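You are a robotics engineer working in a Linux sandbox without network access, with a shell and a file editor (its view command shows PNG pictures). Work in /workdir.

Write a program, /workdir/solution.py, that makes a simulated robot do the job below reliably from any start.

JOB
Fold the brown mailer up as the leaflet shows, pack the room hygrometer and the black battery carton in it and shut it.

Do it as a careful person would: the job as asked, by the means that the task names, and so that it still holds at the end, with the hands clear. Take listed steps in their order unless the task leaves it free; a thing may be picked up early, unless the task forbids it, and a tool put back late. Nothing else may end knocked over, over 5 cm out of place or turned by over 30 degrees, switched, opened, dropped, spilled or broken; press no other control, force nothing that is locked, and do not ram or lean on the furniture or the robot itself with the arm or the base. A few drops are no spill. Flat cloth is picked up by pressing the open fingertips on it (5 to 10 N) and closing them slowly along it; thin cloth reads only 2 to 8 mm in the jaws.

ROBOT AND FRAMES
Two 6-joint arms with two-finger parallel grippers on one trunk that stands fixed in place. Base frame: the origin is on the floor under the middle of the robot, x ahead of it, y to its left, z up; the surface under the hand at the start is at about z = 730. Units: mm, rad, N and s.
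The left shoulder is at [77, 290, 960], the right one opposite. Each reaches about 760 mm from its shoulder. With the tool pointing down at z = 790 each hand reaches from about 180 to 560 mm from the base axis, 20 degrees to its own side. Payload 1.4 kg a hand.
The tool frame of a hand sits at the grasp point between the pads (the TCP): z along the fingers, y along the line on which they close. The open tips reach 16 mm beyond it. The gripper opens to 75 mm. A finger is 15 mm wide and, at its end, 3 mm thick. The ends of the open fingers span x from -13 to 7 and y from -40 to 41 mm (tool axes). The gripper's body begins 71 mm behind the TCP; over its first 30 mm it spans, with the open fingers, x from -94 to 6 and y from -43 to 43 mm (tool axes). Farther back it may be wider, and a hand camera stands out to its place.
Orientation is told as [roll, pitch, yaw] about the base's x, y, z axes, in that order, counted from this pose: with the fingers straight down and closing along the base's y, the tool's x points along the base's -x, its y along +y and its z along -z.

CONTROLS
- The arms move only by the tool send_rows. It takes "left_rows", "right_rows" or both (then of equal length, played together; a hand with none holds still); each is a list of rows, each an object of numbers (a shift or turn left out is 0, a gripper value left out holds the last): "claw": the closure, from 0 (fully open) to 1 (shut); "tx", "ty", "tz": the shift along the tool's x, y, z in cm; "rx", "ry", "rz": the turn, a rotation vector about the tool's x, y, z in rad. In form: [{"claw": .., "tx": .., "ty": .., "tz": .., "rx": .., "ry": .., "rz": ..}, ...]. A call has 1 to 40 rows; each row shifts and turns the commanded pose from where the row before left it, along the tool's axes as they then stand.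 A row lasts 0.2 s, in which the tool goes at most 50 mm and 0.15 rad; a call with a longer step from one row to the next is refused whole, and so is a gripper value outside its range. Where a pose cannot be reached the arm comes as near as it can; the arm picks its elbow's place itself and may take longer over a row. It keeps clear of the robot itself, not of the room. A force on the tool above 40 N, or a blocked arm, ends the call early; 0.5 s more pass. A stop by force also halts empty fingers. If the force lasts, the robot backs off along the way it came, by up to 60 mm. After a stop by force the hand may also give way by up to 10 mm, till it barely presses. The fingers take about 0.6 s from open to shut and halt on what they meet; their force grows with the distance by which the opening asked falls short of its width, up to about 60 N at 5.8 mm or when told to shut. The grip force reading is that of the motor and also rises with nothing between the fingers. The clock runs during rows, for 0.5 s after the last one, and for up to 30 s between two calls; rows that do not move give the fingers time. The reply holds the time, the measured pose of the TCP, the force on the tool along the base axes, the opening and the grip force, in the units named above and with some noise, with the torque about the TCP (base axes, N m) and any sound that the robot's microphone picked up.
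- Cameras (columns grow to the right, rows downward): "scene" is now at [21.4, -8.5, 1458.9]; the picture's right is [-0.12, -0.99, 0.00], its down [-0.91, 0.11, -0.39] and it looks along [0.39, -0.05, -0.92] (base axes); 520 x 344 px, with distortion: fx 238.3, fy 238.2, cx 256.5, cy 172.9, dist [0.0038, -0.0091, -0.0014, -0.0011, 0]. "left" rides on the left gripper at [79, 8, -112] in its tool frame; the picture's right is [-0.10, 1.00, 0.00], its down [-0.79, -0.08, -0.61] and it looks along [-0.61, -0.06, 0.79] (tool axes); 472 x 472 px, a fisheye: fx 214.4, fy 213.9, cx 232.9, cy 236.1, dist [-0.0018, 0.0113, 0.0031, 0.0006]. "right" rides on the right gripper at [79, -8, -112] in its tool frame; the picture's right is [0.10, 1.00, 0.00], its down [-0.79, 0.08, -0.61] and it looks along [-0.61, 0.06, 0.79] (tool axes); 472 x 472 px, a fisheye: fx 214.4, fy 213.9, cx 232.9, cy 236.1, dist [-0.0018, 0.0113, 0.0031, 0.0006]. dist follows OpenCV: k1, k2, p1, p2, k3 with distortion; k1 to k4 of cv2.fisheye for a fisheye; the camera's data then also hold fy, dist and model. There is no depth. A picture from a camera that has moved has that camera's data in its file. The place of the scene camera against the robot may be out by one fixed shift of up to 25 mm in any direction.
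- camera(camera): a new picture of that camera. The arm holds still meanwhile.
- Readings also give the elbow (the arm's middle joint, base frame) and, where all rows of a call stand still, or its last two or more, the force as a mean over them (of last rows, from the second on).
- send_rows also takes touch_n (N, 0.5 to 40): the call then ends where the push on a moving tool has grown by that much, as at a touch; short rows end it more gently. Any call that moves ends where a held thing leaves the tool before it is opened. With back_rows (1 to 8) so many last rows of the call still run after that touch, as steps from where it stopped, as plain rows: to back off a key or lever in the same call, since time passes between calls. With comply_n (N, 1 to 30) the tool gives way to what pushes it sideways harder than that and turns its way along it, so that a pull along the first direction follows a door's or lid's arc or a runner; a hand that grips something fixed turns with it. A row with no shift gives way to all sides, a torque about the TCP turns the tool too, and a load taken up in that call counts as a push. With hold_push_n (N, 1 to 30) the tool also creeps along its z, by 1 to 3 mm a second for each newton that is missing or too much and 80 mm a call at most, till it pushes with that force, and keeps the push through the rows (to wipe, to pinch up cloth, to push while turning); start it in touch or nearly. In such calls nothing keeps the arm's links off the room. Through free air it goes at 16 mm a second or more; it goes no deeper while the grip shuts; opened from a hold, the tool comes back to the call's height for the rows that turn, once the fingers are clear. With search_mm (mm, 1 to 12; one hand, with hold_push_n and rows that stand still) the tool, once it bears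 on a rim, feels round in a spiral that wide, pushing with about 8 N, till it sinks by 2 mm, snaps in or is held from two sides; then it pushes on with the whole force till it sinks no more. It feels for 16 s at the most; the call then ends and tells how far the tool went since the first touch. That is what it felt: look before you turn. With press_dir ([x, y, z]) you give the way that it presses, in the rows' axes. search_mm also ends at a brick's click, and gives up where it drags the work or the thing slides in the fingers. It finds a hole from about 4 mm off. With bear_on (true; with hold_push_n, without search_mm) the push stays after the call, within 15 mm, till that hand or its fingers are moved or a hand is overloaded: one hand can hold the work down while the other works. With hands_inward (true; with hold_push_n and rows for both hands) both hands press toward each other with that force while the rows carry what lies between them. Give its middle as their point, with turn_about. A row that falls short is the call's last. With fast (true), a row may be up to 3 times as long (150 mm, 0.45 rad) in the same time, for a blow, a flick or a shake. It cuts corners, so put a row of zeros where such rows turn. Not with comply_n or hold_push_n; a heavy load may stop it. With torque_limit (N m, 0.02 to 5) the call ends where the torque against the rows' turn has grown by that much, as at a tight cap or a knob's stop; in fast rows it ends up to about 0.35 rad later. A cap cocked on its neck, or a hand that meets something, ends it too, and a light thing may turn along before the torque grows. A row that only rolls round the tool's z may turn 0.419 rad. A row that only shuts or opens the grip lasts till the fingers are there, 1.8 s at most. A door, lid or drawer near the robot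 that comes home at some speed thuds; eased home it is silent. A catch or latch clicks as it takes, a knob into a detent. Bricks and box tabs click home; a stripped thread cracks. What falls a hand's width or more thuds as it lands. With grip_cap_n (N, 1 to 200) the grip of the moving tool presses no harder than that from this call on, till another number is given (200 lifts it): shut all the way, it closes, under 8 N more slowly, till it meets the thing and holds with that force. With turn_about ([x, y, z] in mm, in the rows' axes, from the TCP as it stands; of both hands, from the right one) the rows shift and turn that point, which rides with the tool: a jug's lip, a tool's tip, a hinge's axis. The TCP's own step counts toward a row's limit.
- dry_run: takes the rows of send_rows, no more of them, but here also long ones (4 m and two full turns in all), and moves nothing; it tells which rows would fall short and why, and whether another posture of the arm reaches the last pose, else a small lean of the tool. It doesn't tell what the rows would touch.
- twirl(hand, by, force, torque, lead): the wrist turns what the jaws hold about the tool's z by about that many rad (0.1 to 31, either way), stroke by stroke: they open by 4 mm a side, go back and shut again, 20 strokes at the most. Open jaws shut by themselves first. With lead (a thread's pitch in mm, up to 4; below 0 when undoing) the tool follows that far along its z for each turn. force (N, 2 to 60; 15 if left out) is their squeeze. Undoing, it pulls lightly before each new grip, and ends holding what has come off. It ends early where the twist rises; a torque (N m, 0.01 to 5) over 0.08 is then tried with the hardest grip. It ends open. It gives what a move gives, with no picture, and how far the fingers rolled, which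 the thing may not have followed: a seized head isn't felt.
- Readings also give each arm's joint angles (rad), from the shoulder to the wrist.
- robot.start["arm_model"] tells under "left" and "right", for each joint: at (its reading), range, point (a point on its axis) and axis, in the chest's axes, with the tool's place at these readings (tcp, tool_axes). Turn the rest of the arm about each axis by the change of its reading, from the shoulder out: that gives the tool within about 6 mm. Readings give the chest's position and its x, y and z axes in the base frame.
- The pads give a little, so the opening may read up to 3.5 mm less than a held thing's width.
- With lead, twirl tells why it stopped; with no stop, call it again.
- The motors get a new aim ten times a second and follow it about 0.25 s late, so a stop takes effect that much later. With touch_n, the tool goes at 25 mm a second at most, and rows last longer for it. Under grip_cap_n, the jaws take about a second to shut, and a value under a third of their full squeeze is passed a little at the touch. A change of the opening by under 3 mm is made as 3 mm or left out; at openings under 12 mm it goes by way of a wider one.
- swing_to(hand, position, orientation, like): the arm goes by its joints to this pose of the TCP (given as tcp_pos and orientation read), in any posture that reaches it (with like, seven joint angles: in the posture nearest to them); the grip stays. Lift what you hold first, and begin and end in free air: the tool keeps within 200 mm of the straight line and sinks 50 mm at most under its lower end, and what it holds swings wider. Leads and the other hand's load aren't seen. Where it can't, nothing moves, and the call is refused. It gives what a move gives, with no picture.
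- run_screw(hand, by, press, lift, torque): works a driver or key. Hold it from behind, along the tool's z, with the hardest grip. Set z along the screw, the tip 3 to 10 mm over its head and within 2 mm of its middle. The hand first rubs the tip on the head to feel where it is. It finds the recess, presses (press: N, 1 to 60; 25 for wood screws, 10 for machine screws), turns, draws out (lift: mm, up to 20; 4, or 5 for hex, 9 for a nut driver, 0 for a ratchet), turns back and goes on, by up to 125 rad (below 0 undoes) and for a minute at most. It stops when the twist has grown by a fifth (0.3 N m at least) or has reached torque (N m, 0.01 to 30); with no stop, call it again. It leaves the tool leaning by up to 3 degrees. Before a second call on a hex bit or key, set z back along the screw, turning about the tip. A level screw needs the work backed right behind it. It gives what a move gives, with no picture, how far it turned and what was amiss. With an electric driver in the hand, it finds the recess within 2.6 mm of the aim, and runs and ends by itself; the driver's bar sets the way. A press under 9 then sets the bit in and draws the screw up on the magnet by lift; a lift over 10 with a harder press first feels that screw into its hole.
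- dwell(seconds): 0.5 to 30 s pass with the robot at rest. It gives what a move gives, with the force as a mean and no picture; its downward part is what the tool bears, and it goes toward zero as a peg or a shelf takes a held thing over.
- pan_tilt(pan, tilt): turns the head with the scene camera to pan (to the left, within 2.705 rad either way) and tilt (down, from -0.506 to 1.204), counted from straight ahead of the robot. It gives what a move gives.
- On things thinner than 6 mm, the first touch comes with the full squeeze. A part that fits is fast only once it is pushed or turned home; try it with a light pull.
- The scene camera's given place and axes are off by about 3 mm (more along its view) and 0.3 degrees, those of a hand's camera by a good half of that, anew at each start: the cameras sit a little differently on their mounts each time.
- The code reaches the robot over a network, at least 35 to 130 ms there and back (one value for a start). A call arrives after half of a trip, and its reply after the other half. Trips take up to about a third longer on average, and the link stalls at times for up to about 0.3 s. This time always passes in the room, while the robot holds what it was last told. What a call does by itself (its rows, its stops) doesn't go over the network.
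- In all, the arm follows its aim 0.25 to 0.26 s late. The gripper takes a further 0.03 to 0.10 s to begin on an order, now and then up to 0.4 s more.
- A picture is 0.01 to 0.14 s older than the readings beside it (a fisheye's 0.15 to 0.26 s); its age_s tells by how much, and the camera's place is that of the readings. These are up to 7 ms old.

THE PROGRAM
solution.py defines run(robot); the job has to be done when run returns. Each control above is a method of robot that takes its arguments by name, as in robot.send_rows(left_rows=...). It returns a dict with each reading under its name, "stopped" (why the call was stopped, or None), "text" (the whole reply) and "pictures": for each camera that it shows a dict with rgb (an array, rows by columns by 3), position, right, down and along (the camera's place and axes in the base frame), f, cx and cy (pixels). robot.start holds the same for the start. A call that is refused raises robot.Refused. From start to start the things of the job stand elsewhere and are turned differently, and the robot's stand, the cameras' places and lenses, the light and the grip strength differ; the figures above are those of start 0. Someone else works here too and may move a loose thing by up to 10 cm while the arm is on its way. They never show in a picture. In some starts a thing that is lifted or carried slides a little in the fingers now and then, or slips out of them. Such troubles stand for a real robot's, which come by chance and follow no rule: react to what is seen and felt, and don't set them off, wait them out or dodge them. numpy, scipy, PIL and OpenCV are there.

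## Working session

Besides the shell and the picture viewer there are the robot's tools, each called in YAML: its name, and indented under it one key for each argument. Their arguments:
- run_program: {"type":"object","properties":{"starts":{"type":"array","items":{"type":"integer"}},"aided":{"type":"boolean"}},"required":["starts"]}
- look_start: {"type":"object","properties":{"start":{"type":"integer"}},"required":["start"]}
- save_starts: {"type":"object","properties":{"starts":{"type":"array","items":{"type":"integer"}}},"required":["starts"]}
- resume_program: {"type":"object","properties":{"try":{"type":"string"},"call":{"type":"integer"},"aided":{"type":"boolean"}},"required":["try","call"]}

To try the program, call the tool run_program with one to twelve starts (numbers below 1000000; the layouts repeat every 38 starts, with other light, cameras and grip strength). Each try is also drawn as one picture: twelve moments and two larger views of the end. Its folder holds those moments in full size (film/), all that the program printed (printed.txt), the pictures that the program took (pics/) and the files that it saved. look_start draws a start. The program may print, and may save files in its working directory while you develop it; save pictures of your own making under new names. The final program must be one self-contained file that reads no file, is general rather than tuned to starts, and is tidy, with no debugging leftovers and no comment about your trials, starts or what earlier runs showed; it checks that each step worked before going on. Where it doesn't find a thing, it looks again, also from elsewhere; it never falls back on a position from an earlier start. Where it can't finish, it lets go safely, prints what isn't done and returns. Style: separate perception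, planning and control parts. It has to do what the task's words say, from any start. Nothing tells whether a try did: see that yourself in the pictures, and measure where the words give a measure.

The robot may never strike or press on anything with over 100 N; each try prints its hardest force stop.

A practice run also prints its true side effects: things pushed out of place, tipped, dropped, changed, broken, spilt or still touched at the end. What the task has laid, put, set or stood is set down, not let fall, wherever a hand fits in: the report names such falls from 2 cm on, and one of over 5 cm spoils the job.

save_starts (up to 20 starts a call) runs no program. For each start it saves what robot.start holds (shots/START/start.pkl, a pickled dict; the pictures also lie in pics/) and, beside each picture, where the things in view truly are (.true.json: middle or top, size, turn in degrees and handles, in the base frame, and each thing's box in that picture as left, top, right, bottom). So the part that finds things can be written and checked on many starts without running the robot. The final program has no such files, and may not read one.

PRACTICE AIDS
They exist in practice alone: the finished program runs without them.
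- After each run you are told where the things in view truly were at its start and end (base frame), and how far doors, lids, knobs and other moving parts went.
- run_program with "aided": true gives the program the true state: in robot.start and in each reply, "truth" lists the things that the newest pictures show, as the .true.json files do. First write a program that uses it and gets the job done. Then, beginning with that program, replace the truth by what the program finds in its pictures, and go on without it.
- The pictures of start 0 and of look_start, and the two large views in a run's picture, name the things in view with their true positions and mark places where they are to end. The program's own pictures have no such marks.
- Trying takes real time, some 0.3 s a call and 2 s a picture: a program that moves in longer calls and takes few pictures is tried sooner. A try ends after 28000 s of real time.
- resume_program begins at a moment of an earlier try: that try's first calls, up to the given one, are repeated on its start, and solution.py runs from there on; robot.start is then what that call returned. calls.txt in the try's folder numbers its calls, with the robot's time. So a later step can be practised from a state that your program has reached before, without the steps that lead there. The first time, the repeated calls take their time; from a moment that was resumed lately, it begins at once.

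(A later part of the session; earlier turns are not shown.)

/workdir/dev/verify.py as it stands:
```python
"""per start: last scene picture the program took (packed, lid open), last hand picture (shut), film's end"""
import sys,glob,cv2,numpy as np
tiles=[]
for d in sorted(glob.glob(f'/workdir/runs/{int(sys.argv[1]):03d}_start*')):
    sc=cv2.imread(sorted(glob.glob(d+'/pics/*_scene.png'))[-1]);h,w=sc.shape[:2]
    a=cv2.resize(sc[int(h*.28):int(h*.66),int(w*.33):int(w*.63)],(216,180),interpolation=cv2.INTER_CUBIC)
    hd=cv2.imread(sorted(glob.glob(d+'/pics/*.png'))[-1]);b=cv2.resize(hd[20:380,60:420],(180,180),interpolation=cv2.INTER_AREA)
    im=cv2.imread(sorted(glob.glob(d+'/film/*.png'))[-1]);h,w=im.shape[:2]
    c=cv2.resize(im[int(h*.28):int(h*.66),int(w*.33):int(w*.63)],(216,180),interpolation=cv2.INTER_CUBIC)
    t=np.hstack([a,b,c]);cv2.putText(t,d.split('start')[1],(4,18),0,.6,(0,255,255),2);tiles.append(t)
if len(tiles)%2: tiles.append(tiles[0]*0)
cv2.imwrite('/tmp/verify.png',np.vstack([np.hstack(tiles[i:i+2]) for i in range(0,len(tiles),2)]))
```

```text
truly, at the start (base frame, mm): brown mailer middle [311.0, 97.0, 731.0], turned -64.0 degrees; room hygrometer middle [346.0, 437.0, 740.0], turned 11.0 degrees; brown mailer inside top [315.0, 99.0, 733.0], turned -64.0 degrees; black battery carton middle [358.0, -261.0, 738.0], turned 92.0 degrees; brown mailer left back ear middle [339.0, 260.0, 731.0], turned to 0.0 degrees (shut 90.0, open 0.0); brown mailer right front ear middle [284.0, -67.0, 731.0], turned to -0.0 degrees (shut 90.0, open 0.0); brown mailer left outer wall middle [250.0, 222.0, 731.0], turned to 0.0 degrees (shut 90.0, open 0.0); brown mailer left wall top middle [234.0, 254.0, 731.0], turned to 0.0 degrees (shut 90.0, open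 0.0); brown mailer front wall middle [224.0, 54.0, 731.0], turned to 0.0 degrees (shut 90.0, open 0.0); brown mailer left inner wall middle [219.0, 284.0, 731.0], turned to 0.0 degrees (shut 90.0, open 0.0); brown mailer right outer wall middle [373.0, -29.0, 731.0], turned to 0.0 degrees (shut 90.0, open 0.0); brown mailer right wall top middle [389.0, -60.0, 731.0], turned to 0.0 degrees (shut 90.0, open 0.0); brown mailer left lid wing middle [434.0, 291.0, 731.0], turned to 0.0 degrees (shut 90.0, open 0.0); brown mailer back wall middle [399.0, 140.0, 731.0], turned to -0.0 degrees (shut 90.0, open 0.0); brown mailer right inner wall middle [404.0, -91.0, 731.0], turned to 0.0 degrees (shut 90.0, open 0.0); brown mailer left front ear middle [165.0, 175.0, 731.0], turned to -0.0 degrees (shut 90.0, open 0.0)
truly, at the end (base frame, mm): brown mailer middle [368.0, 61.0, 731.0], turned -92.0 degrees; black battery carton middle [356.0, 12.0, 741.0], turned 175.0 degrees; blue plug middle [424.0, -400.0, 736.0], turned 0.0 degrees; shield roof middle [445.0, 548.0, 738.0], turned -90.0 degrees; red plug middle [463.0, -428.0, 736.0], turned 0.0 degrees; spacer middle [434.0, 650.0, 743.0], turned -90.0 degrees; yellow plug middle [502.0, -400.0, 736.0], turned 0.0 degrees; thumb nut middle [518.0, 520.0, 737.0], turned -90.0 degrees; spacer middle [478.0, 650.0, 743.0], turned -90.0 degrees; thumb nut middle [518.0, 580.0, 737.0], turned -90.0 degrees; green plug middle [541.0, -430.0, 735.0], turned 0.0 degrees; brown mailer left wall top middle [372.0, 166.0, 795.0], turned to 82.5 degrees (shut 90.0, open 0.0); right peg strip middle [500.0, 650.0, 736.0], turned -90.0 degrees; brown mailer left front ear middle [335.0, 168.0, 762.0], turned to 89.6 degrees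 (shut 90.0, open 0.0); spacer middle [522.0, 650.0, 743.0], turned -90.0 degrees; brown mailer left outer wall middle [372.0, 170.0, 763.0], turned to 89.6 degrees (shut 90.0, open 0.0)
truly, parts that move: brown mailer left back ear turns from 90 (shut) to 0 (open) degrees: 0 at the start, 0 to 172 on the way, 89.6 at the end; brown mailer right front ear turns from 90 (shut) to 0 (open) degrees: -0 at the start, -25.9 to 172 on the way, 89.6 at the end; brown mailer left outer wall turns from 90 (shut) to 0 (open) degrees: 0 at the start, -1 to 90.4 on the way, 89.6 at the end; brown mailer left wall top turns from 90 (shut) to 0 (open) degrees: 0 at the start, 0 to 99.1 on the way, 82.5 at the end; brown mailer front wall turns from 90 (shut) to 0 (open) degrees: 0 at the start, 0 to 147.8 on the way, 89.2 at the end; brown mailer left inner wall turns from 90 (shut) to 0 (open) degrees: 0 at the start, 0 to 108 on the way, 96.8 at the end; brown mailer right outer wall turns from 90 (shut) to 0 (open) degrees: 0 at the start, 0 to 90.4 on the way, 89.6 at the end; brown mailer right wall top turns from 90 (shut) to 0 (open) degrees: 0 at the start, 0 to 99 on the way, 80.6 at the end
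The mailer is folded, packed and shut.

start 5046: the program ran to its end; ended at 663 s after 348 calls; force stops 1, the hardest at 40 N; side effects: none; picture: runs/140_start5046/film.png
truly, at the start (base frame, mm): brown mailer middle [407.0, -16.0, 731.0], turned -51.0 degrees; room hygrometer middle [432.0, 295.0, 740.0], turned 19.0 degrees; brown mailer inside top [410.0, -14.0, 733.0], turned -51.0 degrees; black battery carton middle [509.0, -361.0, 738.0], turned -121.0 degrees; brown mailer left back ear middle [396.0, 150.0, 731.0], turned to 0.0 degrees (shut 90.0, open 0.0); brown mailer left outer wall middle [318.0, 92.0, 731.0], turned to 0.0 degrees (shut 90.0, open 0.0); brown mailer right front ear middle [417.0, -182.0, 731.0], turned to -0.0 degrees (shut 90.0, open 0.0); brown mailer left wall top middle [296.0, 119.0, 731.0], turned to 0.0 degrees (shut 90.0, open 0.0); brown mailer left inner wall middle [274.0, 146.0, 731.0], turned to 0.0 degrees (shut 90.0, open 0.0); brown mailer front wall middle [331.0, -78.0, 731.0], turned to 0.0 degrees (shut 90.0, open 0.0); brown mailer left lid wing middle [482.0, 201.0, 731.0], turned to 0.0 degrees (shut 90.0, open 0.0); brown mailer back wall middle [483.0, 46.0, 731.0], turned to -0.0 degrees (shut 90.0, open 0.0); brown mailer right outer wall middle [495.0, -124.0, 731.0], turned to 0.0 degrees (shut 90.0, open 0.0); brown mailer left front ear middle [247.0, 27.0, 731.0], turned to -0.0 degrees (shut 90.0, open 0.0); brown mailer right wall top middle [518.0, -151.0, 731.0], turned to 0.0 degrees (shut 90.0, open 0.0); brown mailer right inner wall middle [539.0, -178.0, 731.0], turned to 0.0 degrees (shut 90.0, open 0.0)
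truly, at the end (base frame, mm): brown mailer middle [398.0, -23.0, 731.0], turned -94.0 degrees; room hygrometer middle [392.0, 14.0, 743.0], turned -2.0 degrees; black battery carton middle [385.0, -72.0, 741.0], turned -5.0 degrees; blue plug middle [524.0, -500.0, 736.0], turned 0.0 degrees; spacer middle [534.0, 550.0, 743.0], turned -90.0 degrees; shield roof middle [545.0, 448.0, 738.0], turned -90.0 degrees; red plug middle [563.0, -528.0, 736.0], turned 0.0 degrees; spacer middle [578.0, 550.0, 743.0], turned -90.0 degrees; brown mailer right wall top middle [391.0, -128.0, 795.0], turned to 80.3 degrees (shut 90.0, open 0.0); yellow plug middle [602.0, -500.0, 736.0], turned 0.0 degrees; right peg strip middle [600.0, 550.0, 736.0], turned -90.0 degrees; shield base middle [565.0, 660.0, 787.0], turned -90.0 degrees; brown mailer right outer wall middle [391.0, -132.0, 763.0], turned to 89.6 degrees (shut 90.0, open 0.0); thumb nut middle [618.0, 480.0, 737.0], turned -90.0 degrees; thumb nut middle [618.0, 420.0, 737.0], turned -90.0 degrees; brown mailer right inner wall middle [391.0, -125.0, 765.0], turned to 98.9 degrees (shut 90.0, open 0.0)
truly, parts that move: brown mailer left back ear turns from 90 (shut) to 0 (open) degrees: 0 at the start, 0 to 172 on the way, 89.6 at the end; brown mailer left outer wall turns from 90 (shut) to 0 (open) degrees: 0 at the start, 0 to 90.5 on the way, 89.6 at the end; brown mailer right front ear turns from 90 (shut) to 0 (open) degrees: -0 at the start, -24.3 to 172 on the way, 89.6 at the end; brown mailer left wall top turns from 90 (shut) to 0 (open) degrees: 0 at the start, 0 to 97.3 on the way, 81.4 at the end; brown mailer left inner wall turns from 90 (shut) to 0 (open) degrees: 0 at the start, 0 to 109.4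 on the way, 97.9 at the end; brown mailer front wall turns from 90 (shut) to 0 (open) degrees: 0 at the start, 0 to 147.3 on the way, 89.2 at the end; brown mailer left lid wing turns from 90 (shut) to 0 (open) degrees: 0 at the start, 0 to 172 on the way, 89.7 at the end; brown mailer back wall turns from 90 (shut) to 0 (open) degrees: -0 at the start, -0.1 to 91.2 on the way, 91 at the end
The mailer is folded, packed and shut.

start 5047: the program ran to its end; ended at 707 s after 350 calls; force stops 0; side effects: none; picture: runs/140_start5047/film.png
truly, at the start (base frame, mm): brown mailer middle [296.0, 30.0, 731.0], turned -127.0 degrees; room hygrometer middle [257.0, 360.0, 740.0], turned 21.0 degrees; brown mailer inside top [299.0, 27.0, 733.0], turned -127.0 degrees; black battery carton middle [348.0, -300.0, 738.0], turned -68.0 degrees; brown mailer left inner wall middle [422.0, 196.0, 731.0], turned to 0.0 degrees (shut 90.0, open 0.0); brown mailer left wall top middle [401.0, 169.0, 731.0], turned to 0.0 degrees (shut 90.0, open 0.0); brown mailer left front ear middle [300.0, 196.0, 731.0], turned to -0.0 degrees (shut 90.0, open 0.0); brown mailer left outer wall middle [380.0, 141.0, 731.0], turned to 0.0 degrees (shut 90.0, open 0.0); brown mailer right back ear middle [291.0, -136.0, 731.0], turned to 0.0 degrees (shut 90.0, open 0.0); brown mailer back wall middle [374.0, -30.0, 731.0], turned to -0.0 degrees (shut 90.0, open 0.0); brown mailer right outer wall middle [211.0, -82.0, 731.0], turned to 0.0 degrees (shut 90.0, open 0.0); brown mailer right lid wing middle [379.0, -185.0, 731.0], turned to 0.0 degrees (shut 90.0, open 0.0); brown mailer right wall top middle [190.0, -110.0, 731.0], turned to 0.0 degrees (shut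 90.0, open 0.0); brown mailer left back ear middle [454.0, 79.0, 731.0], turned to 0.0 degrees (shut 90.0, open 0.0); brown mailer lid middle [451.0, -88.0, 731.0], turned to 0.0 degrees (shut 90.0, open 0.0); brown mailer right inner wall middle [169.0, -137.0, 731.0], turned to 0.0 degrees (shut 90.0, open 0.0)
truly, at the end (base frame, mm): brown mailer middle [382.0, 22.0, 731.0], turned -92.0 degrees; black battery carton middle [370.0, -22.0, 741.0], turned 0.0 degrees; blue plug middle [374.0, -400.0, 736.0], turned 0.0 degrees; shield roof middle [395.0, 548.0, 738.0], turned -90.0 degrees; red plug middle [413.0, -428.0, 736.0], turned 0.0 degrees; thumb nut middle [468.0, 520.0, 737.0], turned -90.0 degrees; yellow plug middle [452.0, -400.0, 736.0], turned 0.0 degrees; thumb nut middle [468.0, 580.0, 737.0], turned -90.0 degrees; spacer middle [428.0, 650.0, 743.0], turned -90.0 degrees; green plug middle [491.0, -430.0, 735.0], turned 0.0 degrees; right peg strip middle [450.0, 650.0, 736.0], turned -90.0 degrees; spacer middle [472.0, 650.0, 743.0], turned -90.0 degrees; solar cell middle [528.0, 550.0, 735.0], turned -90.0 degrees; spacer middle [516.0, 650.0, 743.0], turned -90.0 degrees; shield base middle [415.0, 760.0, 787.0], turned -90.0 degrees; bronze filter cap middle [520.0, 698.0, 740.0], turned -90.0 degrees
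truly, parts that move: brown mailer left inner wall turns from 90 (shut) to 0 (open) degrees: 0 at the start, 0 to 108.3 on the way, 97.7 at the end; brown mailer left wall top turns from 90 (shut) to 0 (open) degrees: 0 at the start, 0 to 99.6 on the way, 81.6 at the end; brown mailer left front ear turns from 90 (shut) to 0 (open) degrees: -0 at the start, -27.2 to 170.3 on the way, 89.6 at the end; brown mailer left outer wall turns from 90 (shut) to 0 (open) degrees: 0 at the start, -0.4 to 90.4 on the way, 89.6 at the end; brown mailer right back ear turns from 90 (shut) to 0 (open) degrees: 0 at the start, 0 to 172 on the way, 89.6 at the end; brown mailer back wall turns from 90 (shut) to 0 (open) degrees: -0 at the start, -0 to 91.2 on the way, 91 at the end; brown mailer right outer wall turns from 90 (shut) to 0 (open) degrees: 0 at the start, 0 to 90.4 on the way, 89.6 at the end; brown mailer right lid wing turns from 90 (shut) to 0 (open) degrees: 0 at the start, 0 to 172 on the way, 94.9 at the end
The mailer is folded, packed and shut.
```

```bash
cd /workdir && md5sum solution.py sol_140.py && python3 dev/verify.py 140
```

```text
89de9af945dabec7db795d7009753432  solution.py
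89de9af945dabec7db795d7009753432  sol_140.py
```

View /tmp/verify.png

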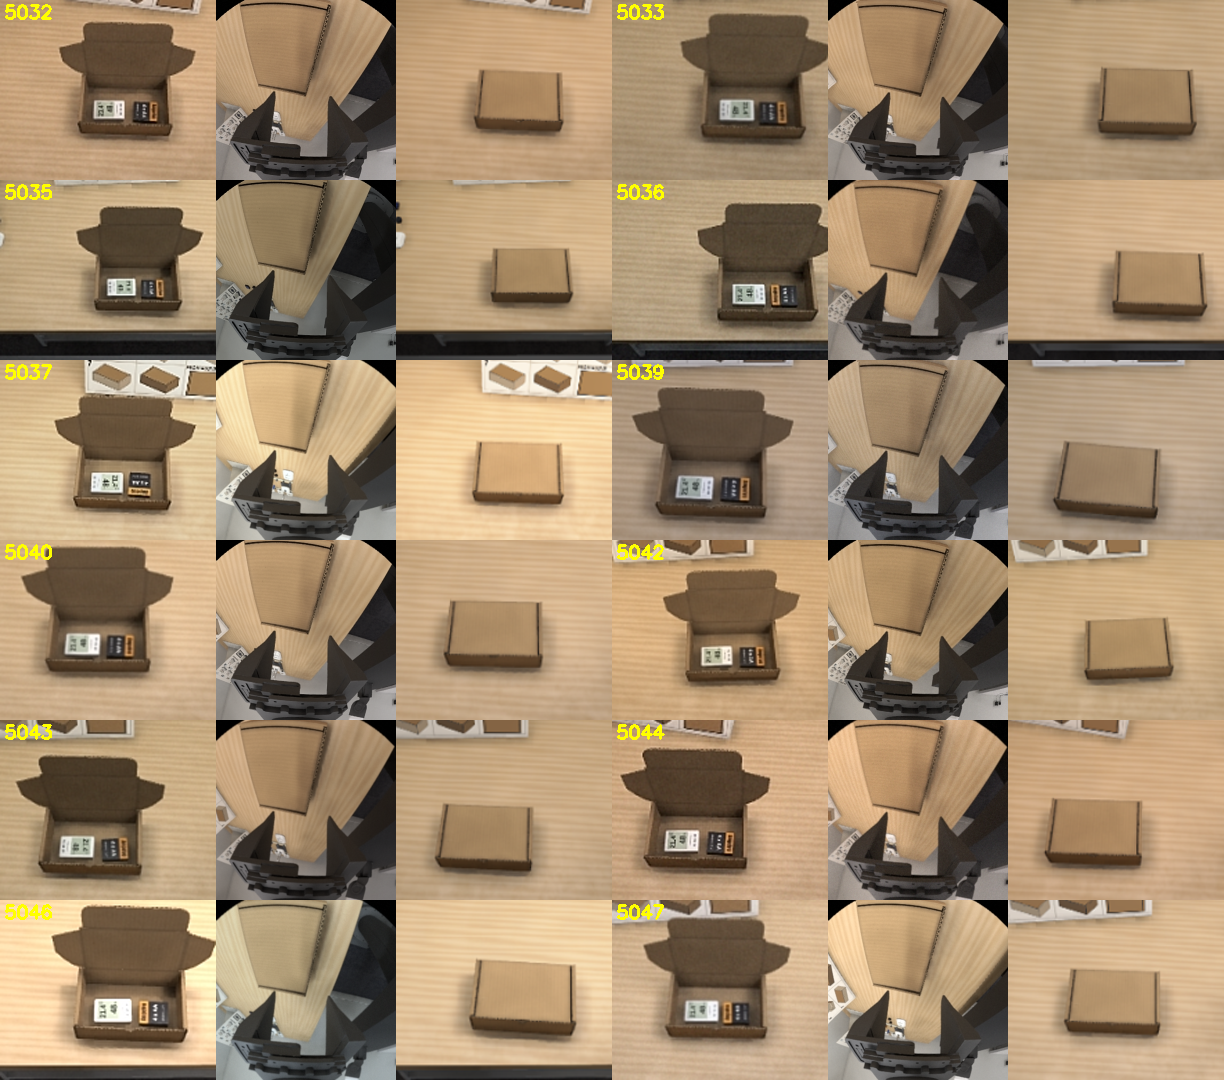

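```bash
cd /workdir && md5sum solution.py sol_140.py && wc -l solution.py && ls && ls src dev | head -100
```

```text
89de9af945dabec7db795d7009753432  solution.py
89de9af945dabec7db795d7009753432  sol_140.py
2368 solution.py
dev
old
pics
runs
shots
sol_113.py
sol_122.py
sol_130.py
sol_135.py
sol_140.py
solution.py
src
src_bak_0030
src_bak_0100
src_bak_0145
src_bak_0330
src_bak_0510
src_bak_0730
src_bak_1720
src_bak_1830
src_bak_2005
src_bak_2155
start0
view
dev:
__pycache__
build.py
cam.py
coll.npy
coll.py
coll2.npy
drags.py
earstat.py
ed.py
ends.py
err28.pkl
err29.pkl
feas.py
fitc.py
fitk.py
front.py
full.py
h0.py
h1.py
h2.py
h3.py
kin.py
kin0.py
last.sh
lever.py
lever2.py
leverstat.py
lg.py
mont.py
off.py
off.sh
off_old.py
pinch.py
probe.pkl
probe2.pkl
reach.py
spotstat.py
spotstat2.py
st3.py
steps.py
strokes.py
strokes2.py
strokestat.py
t1.py
t10.py
t11.py
t12.py
t13.py
t14.py
t1g.py
t2.py
t20.py
t21.py
t22.py
t23.py
t24.py
t25.py
t26.py
t3.py
t30.py
t4.py
t40.py
t41.py
t42.py
t43.py
t44.py
t45.py
t5.py
t50.py
t6.py
t60.py
t61.py
t62.py
t63.py
t64.py
t65.py
t7.py
t70.py
t71.py
t72.py
t73.py
t74.py
t75.py
t8.py
t9.py
top.py
verify.py
vis.py
x1.py
x2.py

src:
__pycache__
a_geometry.py
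b_fit.py
c_find.py
d_plan.py
dev.py
e_control.py
```

run_program:
  starts: [5049,5050,5051,6008,6016,6030,6033,6040,6011,6019,6022,6027]

```text
start 5049: the program ran to its end; ended at 729 s after 380 calls; force stops 0; side effects: none; picture: runs/141_start5049/film.png
truly, at the start (base frame, mm): brown mailer middle [316.0, 45.0, 731.0], turned -85.0 degrees; room hygrometer middle [335.0, 432.0, 740.0], turned -175.0 degrees; brown mailer inside top [320.0, 45.0, 733.0], turned -85.0 degrees; black battery carton middle [345.0, -243.0, 738.0], turned -122.0 degrees; brown mailer right front ear middle [233.0, -98.0, 731.0], turned to -0.0 degrees (shut 90.0, open 0.0); brown mailer right outer wall middle [329.0, -94.0, 731.0], turned to 0.0 degrees (shut 90.0, open 0.0); brown mailer right wall top middle [333.0, -129.0, 731.0], turned to 0.0 degrees (shut 90.0, open 0.0); brown mailer left outer wall middle [303.0, 184.0, 731.0], turned to 0.0 degrees (shut 90.0, open 0.0); brown mailer left wall top middle [299.0, 219.0, 731.0], turned to 0.0 degrees (shut 90.0, open 0.0); brown mailer right inner wall middle [336.0, -163.0, 731.0], turned to 0.0 degrees (shut 90.0, open 0.0); brown mailer left inner wall middle [296.0, 253.0, 731.0], turned to 0.0 degrees (shut 90.0, open 0.0); brown mailer front wall middle [219.0, 36.0, 731.0], turned to 0.0 degrees (shut 90.0, open 0.0); brown mailer left front ear middle [207.0, 170.0, 731.0], turned to -0.0 degrees (shut 90.0, open 0.0); brown mailer left back ear middle [400.0, 188.0, 731.0], turned to 0.0 degrees (shut 90.0, open 0.0); brown mailer right back ear middle [425.0, -80.0, 731.0], turned to 0.0 degrees (shut 90.0, open 0.0); brown mailer back wall middle [414.0, 54.0, 731.0], turned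 to -0.0 degrees (shut 90.0, open 0.0)
truly, at the end (base frame, mm): brown mailer middle [386.0, 60.0, 731.0], turned -92.0 degrees; black battery carton middle [373.0, 12.0, 741.0], turned -4.0 degrees; blue plug middle [424.0, -400.0, 736.0], turned 0.0 degrees; shield roof middle [445.0, 548.0, 738.0], turned -90.0 degrees; red plug middle [463.0, -428.0, 736.0], turned 0.0 degrees; yellow plug middle [502.0, -400.0, 736.0], turned 0.0 degrees; thumb nut middle [518.0, 520.0, 737.0], turned -90.0 degrees; spacer middle [478.0, 650.0, 743.0], turned -90.0 degrees; thumb nut middle [518.0, 580.0, 737.0], turned -90.0 degrees; green plug middle [541.0, -430.0, 735.0], turned 0.0 degrees; right peg strip middle [500.0, 650.0, 736.0], turned -90.0 degrees; brown mailer left wall top middle [390.0, 165.0, 795.0], turned to 83.0 degrees (shut 90.0, open 0.0); spacer middle [522.0, 650.0, 743.0], turned -90.0 degrees; brown mailer left front ear middle [353.0, 167.0, 762.0], turned to 89.6 degrees (shut 90.0, open 0.0); brown mailer left outer wall middle [390.0, 169.0, 763.0], turned to 89.6 degrees (shut 90.0, open 0.0); solar cell middle [578.0, 550.0, 735.0], turned -90.0 degrees
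truly, parts that move: brown mailer right front ear turns from 90 (shut) to 0 (open) degrees: -0 at the start, -23.8 to 172 on the way, 89.6 at the end; brown mailer right outer wall turns from 90 (shut) to 0 (open) degrees: 0 at the start, 0 to 90.4 on the way, 89.6 at the end; brown mailer right wall top turns from 90 (shut) to 0 (open) degrees: 0 at the start, 0 to 98.7 on the way, 80.5 at the end; brown mailer left outer wall turns from 90 (shut) to 0 (open) degrees: 0 at the start, -0.2 to 90.4 on the way, 89.6 at the end; brown mailer left wall top turns from 90 (shut) to 0 (open) degrees: 0 at the start, 0 to 99.4 on the way, 83 at the end; brown mailer right inner wall turns from 90 (shut) to 0 (open) degrees: 0 at the start, 0 to 108.6 on the way, 98.8 at the end; brown mailer left inner wall turns from 90 (shut) to 0 (open) degrees: 0 at the start, 0 to 99.2 on the way, 96.3 at the end; brown mailer front wall turns from 90 (shut) to 0 (open) degrees: 0 at the start, 0 to 147.1 on the way, 89.2 at the end
Trouble in packing the hygrometer: the room hygrometer is not where it was
The mailer is folded, packed and shut.

start 5050: the program ran to its end; ended at 709 s after 370 calls; force stops 0; side effects: none; picture: runs/141_start5050/film.png
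truly, at the start (base frame, mm): brown mailer middle [369.0, -147.0, 731.0], turned -55.0 degrees; room hygrometer middle [363.0, 228.0, 740.0], turned 160.0 degrees; brown mailer inside top [372.0, -145.0, 733.0], turned -55.0 degrees; black battery carton middle [391.0, -428.0, 738.0], turned 140.0 degrees; brown mailer left wall top middle [269.0, -3.0, 731.0], turned to 0.0 degrees (shut 90.0, open 0.0); brown mailer left inner wall middle [250.0, 25.0, 731.0], turned to 0.0 degrees (shut 90.0, open 0.0); brown mailer left outer wall middle [289.0, -32.0, 731.0], turned to 0.0 degrees (shut 90.0, open 0.0); brown mailer left back ear middle [371.0, 19.0, 731.0], turned to 0.0 degrees (shut 90.0, open 0.0); brown mailer left front ear middle [212.0, -91.0, 731.0], turned to -0.0 degrees (shut 90.0, open 0.0); brown mailer left lid wing middle [461.0, 64.0, 731.0], turned to 0.0 degrees (shut 90.0, open 0.0); brown mailer front wall middle [288.0, -203.0, 731.0], turned to 0.0 degrees (shut 90.0, open 0.0); brown mailer right front ear middle [366.0, -313.0, 731.0], turned to -0.0 degrees (shut 90.0, open 0.0); brown mailer back wall middle [449.0, -91.0, 731.0], turned to -0.0 degrees (shut 90.0, open 0.0); brown mailer right outer wall middle [449.0, -262.0, 731.0], turned to 0.0 degrees (shut 90.0, open 0.0); brown mailer right wall top middle [468.0, -291.0, 731.0], turned to 0.0 degrees (shut 90.0, open 0.0); brown mailer lid middle [529.0, -36.0, 731.0], turned to 0.0 degrees (shut 90.0, open 0.0)
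truly, at the end (base frame, mm): brown mailer middle [398.0, -79.0, 731.0], turned -90.0 degrees; black battery carton middle [387.0, -128.0, 741.0], turned 179.0 degrees; spacer middle [484.0, 500.0, 743.0], turned -90.0 degrees; blue plug middle [474.0, -550.0, 736.0], turned 0.0 degrees; shield roof middle [495.0, 398.0, 738.0], turned -90.0 degrees; spacer middle [528.0, 500.0, 743.0], turned -90.0 degrees; red plug middle [513.0, -578.0, 736.0], turned 0.0 degrees; shield base middle [515.0, 610.0, 787.0], turned -90.0 degrees; brown mailer right wall top middle [399.0, -184.0, 795.0], turned to 80.5 degrees (shut 90.0, open 0.0); right peg strip middle [550.0, 500.0, 736.0], turned -90.0 degrees; yellow plug middle [552.0, -550.0, 736.0], turned 0.0 degrees; brown mailer right outer wall middle [399.0, -187.0, 763.0], turned to 89.6 degrees (shut 90.0, open 0.0); spacer middle [572.0, 500.0, 743.0], turned -90.0 degrees; brown mailer right inner wall middle [399.0, -180.0, 765.0], turned to 98.7 degrees (shut 90.0, open 0.0); brown mailer right lid wing middle [399.0, -175.0, 769.0], turned to 92.1 degrees (shut 90.0, open 0.0); thumb nut middle [568.0, 430.0, 737.0], turned -90.0 degrees
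truly, parts that move: brown mailer left wall top turns from 90 (shut) to 0 (open) degrees: 0 at the start, 0 to 99 on the way, 81.1 at the end; brown mailer left inner wall turns from 90 (shut) to 0 (open) degrees: 0 at the start, 0 to 110.7 on the way, 98.2 at the end; brown mailer left outer wall turns from 90 (shut) to 0 (open) degrees: 0 at the start, 0 to 90.4 on the way, 89.6 at the end; brown mailer left back ear turns from 90 (shut) to 0 (open) degrees: 0 at the start, 0 to 172 on the way, 89.6 at the end; brown mailer left front ear turns from 90 (shut) to 0 (open) degrees: -0 at the start, -22.4 to 172 on the way, 89.6 at the end; brown mailer left lid wing turns from 90 (shut) to 0 (open) degrees: 0 at the start, 0 to 172 on the way, 90.6 at the end; brown mailer front wall turns from 90 (shut) to 0 (open) degrees: 0 at the start, 0 to 146.5 on the way, 89.2 at the end; brown mailer right front ear turns from 90 (shut) to 0 (open) degrees: -0 at the start, -7.1 to 168.1 on the way, 89.6 at the end
The mailer is folded, packed and shut.

start 5051: the program ran to its end; ended at 755 s after 384 calls; force stops 0; side effects: none; picture: runs/141_start5051/film.png
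truly, at the start (base frame, mm): brown mailer middle [422.0, -53.0, 731.0], turned -117.0 degrees; room hygrometer middle [514.0, 362.0, 740.0], turned -80.0 degrees; brown mailer inside top [426.0, -55.0, 733.0], turned -117.0 degrees; black battery carton middle [462.0, -300.0, 738.0], turned -104.0 degrees; brown mailer left front ear middle [397.0, 111.0, 731.0], turned to -0.0 degrees (shut 90.0, open 0.0); brown mailer left wall top middle [502.0, 103.0, 731.0], turned to 0.0 degrees (shut 90.0, open 0.0); brown mailer left outer wall middle [486.0, 72.0, 731.0], turned to 0.0 degrees (shut 90.0, open 0.0); brown mailer left inner wall middle [517.0, 134.0, 731.0], turned to 0.0 degrees (shut 90.0, open 0.0); brown mailer front wall middle [335.0, -8.0, 731.0], turned to 0.0 degrees (shut 90.0, open 0.0); brown mailer right inner wall middle [327.0, -239.0, 731.0], turned to 0.0 degrees (shut 90.0, open 0.0); brown mailer left back ear middle [570.0, 23.0, 731.0], turned to 0.0 degrees (shut 90.0, open 0.0); blue plug middle [524.0, -450.0, 736.0], turned 0.0 degrees; brown mailer right wall top middle [343.0, -209.0, 731.0], turned to 0.0 degrees (shut 90.0, open 0.0); brown mailer back wall middle [510.0, -97.0, 731.0], turned to -0.0 degrees (shut 90.0, open 0.0); brown mailer right front ear middle [275.0, -129.0, 731.0], turned to -0.0 degrees (shut 90.0, open 0.0); red plug middle [563.0, -478.0, 736.0], turned 0.0 degrees
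truly, at the end (base frame, mm): brown mailer middle [402.0, 3.0, 731.0], turned -93.0 degrees; black battery carton middle [389.0, -43.0, 741.0], turned -3.0 degrees; blue plug middle [524.0, -450.0, 736.0], turned 0.0 degrees; shield roof middle [545.0, 498.0, 738.0], turned -90.0 degrees; spacer middle [534.0, 600.0, 743.0], turned -90.0 degrees; red plug middle [563.0, -478.0, 736.0], turned 0.0 degrees; spacer middle [578.0, 600.0, 743.0], turned -90.0 degrees; yellow plug middle [602.0, -450.0, 736.0], turned 0.0 degrees; thumb nut middle [618.0, 470.0, 737.0], turned -90.0 degrees; thumb nut middle [618.0, 530.0, 737.0], turned -90.0 degrees; right peg strip middle [600.0, 600.0, 736.0], turned -90.0 degrees; spacer middle [622.0, 600.0, 743.0], turned -90.0 degrees; brown mailer right wall top middle [396.0, -102.0, 795.0], turned to 81.5 degrees (shut 90.0, open 0.0); brown mailer left wall top middle [407.0, 108.0, 795.0], turned to 81.6 degrees (shut 90.0, open 0.0); shield base middle [565.0, 710.0, 787.0], turned -90.0 degrees; brown mailer left front ear middle [370.0, 110.0, 762.0], turned to 89.6 degrees (shut 90.0, open 0.0)
truly, parts that move: brown mailer left front ear turns from 90 (shut) to 0 (open) degrees: -0 at the start, -26.9 to 172 on the way, 89.6 at the end; brown mailer left wall top turns from 90 (shut) to 0 (open) degrees: 0 at the start, 0 to 98.5 on the way, 81.6 at the end; brown mailer left outer wall turns from 90 (shut) to 0 (open) degrees: 0 at the start, -0.6 to 90.4 on the way, 89.6 at the end; brown mailer left inner wall turns from 90 (shut) to 0 (open) degrees: 0 at the start, 0 to 109.7 on the way, 97.7 at the end; brown mailer front wall turns from 90 (shut) to 0 (open) degrees: 0 at the start, 0 to 148.1 on the way,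 89.2 at the end; brown mailer right inner wall turns from 90 (shut) to 0 (open) degrees: 0 at the start, 0 to 99.3 on the way, 97.8 at the end; brown mailer left back ear turns from 90 (shut) to 0 (open) degrees: 0 at the start, 0 to 172 on the way, 89.6 at the end; brown mailer right wall top turns from 90 (shut) to 0 (open) degrees: 0 at the start, 0 to 99.2 on the way, 81.5 at the end
The mailer is folded, packed and shut.

start 6008: the program ran to its end; ended at 749 s after 389 calls; force stops 0; side effects: none; picture: runs/141_start6008/film.png
truly, at the start (base frame, mm): brown mailer middle [387.0, 26.0, 731.0], turned -123.0 degrees; room hygrometer middle [334.0, 314.0, 740.0], turned 144.0 degrees; brown mailer inside top [390.0, 24.0, 733.0], turned -123.0 degrees; black battery carton middle [332.0, -293.0, 738.0], turned -59.0 degrees; brown mailer left front ear middle [379.0, 192.0, 731.0], turned to -0.0 degrees (shut 90.0, open 0.0); brown mailer front wall middle [305.0, 79.0, 731.0], turned to 0.0 degrees (shut 90.0, open 0.0); brown mailer left outer wall middle [463.0, 144.0, 731.0], turned to 0.0 degrees (shut 90.0, open 0.0); brown mailer left wall top middle [482.0, 173.0, 731.0], turned to 0.0 degrees (shut 90.0, open 0.0); brown mailer right wall top middle [292.0, -121.0, 731.0], turned to 0.0 degrees (shut 90.0, open 0.0); brown mailer right outer wall middle [311.0, -91.0, 731.0], turned to 0.0 degrees (shut 90.0, open 0.0); brown mailer right front ear middle [232.0, -35.0, 731.0], turned to -0.0 degrees (shut 90.0, open 0.0); brown mailer left inner wall middle [500.0, 202.0, 731.0], turned to 0.0 degrees (shut 90.0, open 0.0); brown mailer right inner wall middle [274.0, -150.0, 731.0], turned to 0.0 degrees (shut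 90.0, open 0.0); brown mailer left back ear middle [541.0, 87.0, 731.0], turned to 0.0 degrees (shut 90.0, open 0.0); brown mailer right back ear middle [395.0, -140.0, 731.0], turned to 0.0 degrees (shut 90.0, open 0.0); brown mailer back wall middle [469.0, -27.0, 731.0], turned to -0.0 degrees (shut 90.0, open 0.0)
truly, at the end (base frame, mm): brown mailer middle [417.0, 27.0, 731.0], turned -89.0 degrees; room hygrometer middle [406.0, 73.0, 743.0], turned -3.0 degrees; black battery carton middle [407.0, -17.0, 741.0], turned -1.0 degrees; blue plug middle [424.0, -450.0, 736.0], turned 0.0 degrees; shield roof middle [445.0, 498.0, 738.0], turned -90.0 degrees; spacer middle [434.0, 600.0, 743.0], turned -90.0 degrees; red plug middle [463.0, -478.0, 736.0], turned 0.0 degrees; spacer middle [478.0, 600.0, 743.0], turned -90.0 degrees; yellow plug middle [502.0, -450.0, 736.0], turned 0.0 degrees; thumb nut middle [518.0, 470.0, 737.0], turned -90.0 degrees; thumb nut middle [518.0, 530.0, 737.0], turned -90.0 degrees; right peg strip middle [500.0, 600.0, 736.0], turned -90.0 degrees; spacer middle [522.0, 600.0, 743.0], turned -90.0 degrees; green plug middle [541.0, -480.0, 735.0], turned 0.0 degrees; shield base middle [465.0, 710.0, 787.0], turned -90.0 degrees; solar cell middle [578.0, 500.0, 735.0], turned -90.0 degrees
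truly, parts that move: brown mailer left front ear turns from 90 (shut) to 0 (open) degrees: -0 at the start, -25.6 to 171.1 on the way, 89.6 at the end; brown mailer front wall turns from 90 (shut) to 0 (open) degrees: 0 at the start, 0 to 147.8 on the way, 89.2 at the end; brown mailer left outer wall turns from 90 (shut) to 0 (open) degrees: 0 at the start, 0 to 90.4 on the way, 89.6 at the end; brown mailer left wall top turns from 90 (shut) to 0 (open) degrees: 0 at the start, 0 to 99.3 on the way, 80.4 at the end; brown mailer right wall top turns from 90 (shut) to 0 (open) degrees: 0 at the start, 0 to 98.4 on the way, 81.4 at the end; brown mailer right outer wall turns from 90 (shut) to 0 (open) degrees: 0 at the start, 0 to 90.4 on the way, 89.6 at the end; brown mailer right front ear turns from 90 (shut) to 0 (open) degrees: -0 at the start, -25.6 to 172 on the way, 89.6 at the end; brown mailer left inner wall turns from 90 (shut) to 0 (open) degrees: 0 at the start, 0 to 100.2 on the way, 98.9 at the end
The mailer is folded, packed and shut.

start 6016: the program ran to its end; ended at 780 s after 384 calls; force stops 0; side effects: none; picture: runs/141_start6016/film.png
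truly, at the start (base frame, mm): brown mailer middle [281.0, -85.0, 731.0], turned -64.0 degrees; room hygrometer middle [260.0, 321.0, 740.0], turned 28.0 degrees; brown mailer inside top [284.0, -84.0, 733.0], turned -64.0 degrees; black battery carton middle [302.0, -367.0, 738.0], turned 179.0 degrees; brown mailer right wall top middle [359.0, -242.0, 731.0], turned to 0.0 degrees (shut 90.0, open 0.0); brown mailer right outer wall middle [343.0, -211.0, 731.0], turned to 0.0 degrees (shut 90.0, open 0.0); brown mailer right inner wall middle [374.0, -273.0, 731.0], turned to 0.0 degrees (shut 90.0, open 0.0); brown mailer right back ear middle [427.0, -163.0, 731.0], turned to 0.0 degrees (shut 90.0, open 0.0); brown mailer right front ear middle [254.0, -249.0, 731.0], turned to -0.0 degrees (shut 90.0, open 0.0); shield roof middle [395.0, 448.0, 738.0], turned -90.0 degrees; brown mailer back wall middle [369.0, -42.0, 731.0], turned to -0.0 degrees (shut 90.0, open 0.0); spacer middle [384.0, 550.0, 743.0], turned -90.0 degrees; brown mailer right lid wing middle [510.0, -106.0, 731.0], turned to 0.0 degrees (shut 90.0, open 0.0); brown mailer front wall middle [193.0, -129.0, 731.0], turned to 0.0 degrees (shut 90.0, open 0.0); thumb nut middle [468.0, 420.0, 737.0], turned -90.0 degrees; spacer middle [428.0, 550.0, 743.0], turned -90.0 degrees
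truly, at the end (base frame, mm): brown mailer middle [378.0, 30.0, 731.0], turned -87.0 degrees; black battery carton middle [370.0, -15.0, 741.0], turned -179.0 degrees; blue plug middle [374.0, -500.0, 736.0], turned 0.0 degrees; spacer middle [384.0, 550.0, 743.0], turned -90.0 degrees; shield roof middle [395.0, 448.0, 738.0], turned -90.0 degrees; red plug middle [413.0, -528.0, 736.0], turned 0.0 degrees; spacer middle [428.0, 550.0, 743.0], turned -90.0 degrees; yellow plug middle [452.0, -500.0, 736.0], turned 0.0 degrees; thumb nut middle [468.0, 480.0, 737.0], turned -90.0 degrees; right peg strip middle [450.0, 550.0, 736.0], turned -90.0 degrees; thumb nut middle [468.0, 420.0, 737.0], turned -90.0 degrees; spacer middle [472.0, 550.0, 743.0], turned -90.0 degrees; shield base middle [415.0, 660.0, 787.0], turned -90.0 degrees; green plug middle [491.0, -530.0, 735.0], turned 0.0 degrees; spacer middle [516.0, 550.0, 743.0], turned -90.0 degrees; solar cell middle [528.0, 450.0, 735.0], turned -90.0 degrees
truly, parts that move: brown mailer right wall top turns from 90 (shut) to 0 (open) degrees: 0 at the start, 0 to 98.7 on the way, 81.9 at the end; brown mailer right outer wall turns from 90 (shut) to 0 (open) degrees: 0 at the start, -0.1 to 90.4 on the way, 89.6 at the end; brown mailer right inner wall turns from 90 (shut) to 0 (open) degrees: 0 at the start, 0 to 100.3 on the way, 97.4 at the end; brown mailer right back ear turns from 90 (shut) to 0 (open) degrees: 0 at the start, 0 to 172 on the way, 89.6 at the end; brown mailer right front ear turns from 90 (shut) to 0 (open) degrees: -0 at the start, -23.5 to 172 on the way, 89.6 at the end; brown mailer back wall turns from 90 (shut) to 0 (open) degrees: -0 at the start, -0.1 to 91.2 on the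 way, 91 at the end; brown mailer right lid wing turns from 90 (shut) to 0 (open) degrees: 0 at the start, 0 to 172 on the way, 94.4 at the end; brown mailer front wall turns from 90 (shut) to 0 (open) degrees: 0 at the start, 0 to 147 on the way, 89.2 at the end
Trouble in packing the hygrometer: stopped in row 14 (left hand): the held thing left the tool; the commanded pose is now the measured one
The mailer is folded, packed and shut.

start 6030: the program ran to its end; ended at 668 s after 341 calls; force stops 0; side effects: none; picture: runs/141_start6030/film.png
truly, at the start (base frame, mm): brown mailer middle [314.0, 4.0, 731.0], turned -67.0 degrees; room hygrometer middle [316.0, 338.0, 740.0], turned -164.0 degrees; brown mailer inside top [317.0, 6.0, 733.0], turned -67.0 degrees; black battery carton middle [366.0, -301.0, 738.0], turned 16.0 degrees; brown mailer right outer wall middle [369.0, -124.0, 731.0], turned to 0.0 degrees (shut 90.0, open 0.0); brown mailer right front ear middle [278.0, -158.0, 731.0], turned to -0.0 degrees (shut 90.0, open 0.0); brown mailer right wall top middle [383.0, -156.0, 731.0], turned to 0.0 degrees (shut 90.0, open 0.0); brown mailer front wall middle [224.0, -35.0, 731.0], turned to 0.0 degrees (shut 90.0, open 0.0); brown mailer right inner wall middle [396.0, -188.0, 731.0], turned to 0.0 degrees (shut 90.0, open 0.0); brown mailer right back ear middle [456.0, -81.0, 731.0], turned to 0.0 degrees (shut 90.0, open 0.0); brown mailer left wall top middle [244.0, 165.0, 731.0], turned to 0.0 degrees (shut 90.0, open 0.0); brown mailer left outer wall middle [258.0, 133.0, 731.0], turned to 0.0 degrees (shut 90.0, open 0.0); brown mailer left back ear middle [349.0, 166.0, 731.0], turned to 0.0 degrees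 (shut 90.0, open 0.0); brown mailer left inner wall middle [231.0, 196.0, 731.0], turned to 0.0 degrees (shut 90.0, open 0.0); brown mailer back wall middle [404.0, 43.0, 731.0], turned to -0.0 degrees (shut 90.0, open 0.0); brown mailer left front ear middle [171.0, 90.0, 731.0], turned to -0.0 degrees (shut 90.0, open 0.0)
truly, at the end (base frame, mm): brown mailer middle [391.0, 20.0, 731.0], turned -89.0 degrees; blue plug middle [424.0, -450.0, 736.0], turned 0.0 degrees; shield roof middle [445.0, 498.0, 738.0], turned -90.0 degrees; spacer middle [434.0, 600.0, 743.0], turned -90.0 degrees; red plug middle [463.0, -478.0, 736.0], turned 0.0 degrees; spacer middle [478.0, 600.0, 743.0], turned -90.0 degrees; yellow plug middle [502.0, -450.0, 736.0], turned 0.0 degrees; thumb nut middle [518.0, 470.0, 737.0], turned -90.0 degrees; thumb nut middle [518.0, 530.0, 737.0], turned -90.0 degrees; right peg strip middle [500.0, 600.0, 736.0], turned -90.0 degrees; spacer middle [522.0, 600.0, 743.0], turned -90.0 degrees; green plug middle [541.0, -480.0, 735.0], turned 0.0 degrees; shield base middle [465.0, 710.0, 787.0], turned -90.0 degrees; solar cell middle [578.0, 500.0, 735.0], turned -90.0 degrees; spacer middle [566.0, 600.0, 743.0], turned -90.0 degrees; brown mailer left wall top middle [389.0, 126.0, 795.0], turned to 81.1 degrees (shut 90.0, open 0.0)
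truly, parts that move: brown mailer right outer wall turns from 90 (shut) to 0 (open) degrees: 0 at the start, 0 to 90.4 on the way, 89.6 at the end; brown mailer right front ear turns from 90 (shut) to 0 (open) degrees: -0 at the start, -20.5 to 172 on the way, 89.6 at the end; brown mailer right wall top turns from 90 (shut) to 0 (open) degrees: 0 at the start, 0 to 97.6 on the way, 81.7 at the end; brown mailer front wall turns from 90 (shut) to 0 (open) degrees: 0 at the start, 0 to 145.8 on the way, 89.2 at the end; brown mailer right inner wall turns from 90 (shut) to 0 (open) degrees: 0 at the start, 0 to 100.6 on the way, 97.5 at the end; brown mailer right back ear turns from 90 (shut) to 0 (open) degrees: 0 at the start, 0 to 172 on the way, 89.6 at the end; brown mailer left wall top turns from 90 (shut) to 0 (open) degrees: 0 at the start, 0 to 99.4 on the way, 81.1 at the end; brown mailer left outer wall turns from 90 (shut) to 0 (open) degrees: 0 at the start, 0 to 90.4 on the way, 89.6 at the end
The mailer is folded, packed and shut.

start 6033: the program ran to its end; ended at 750 s after 374 calls; force stops 0; side effects: none; picture: runs/141_start6033/film.png
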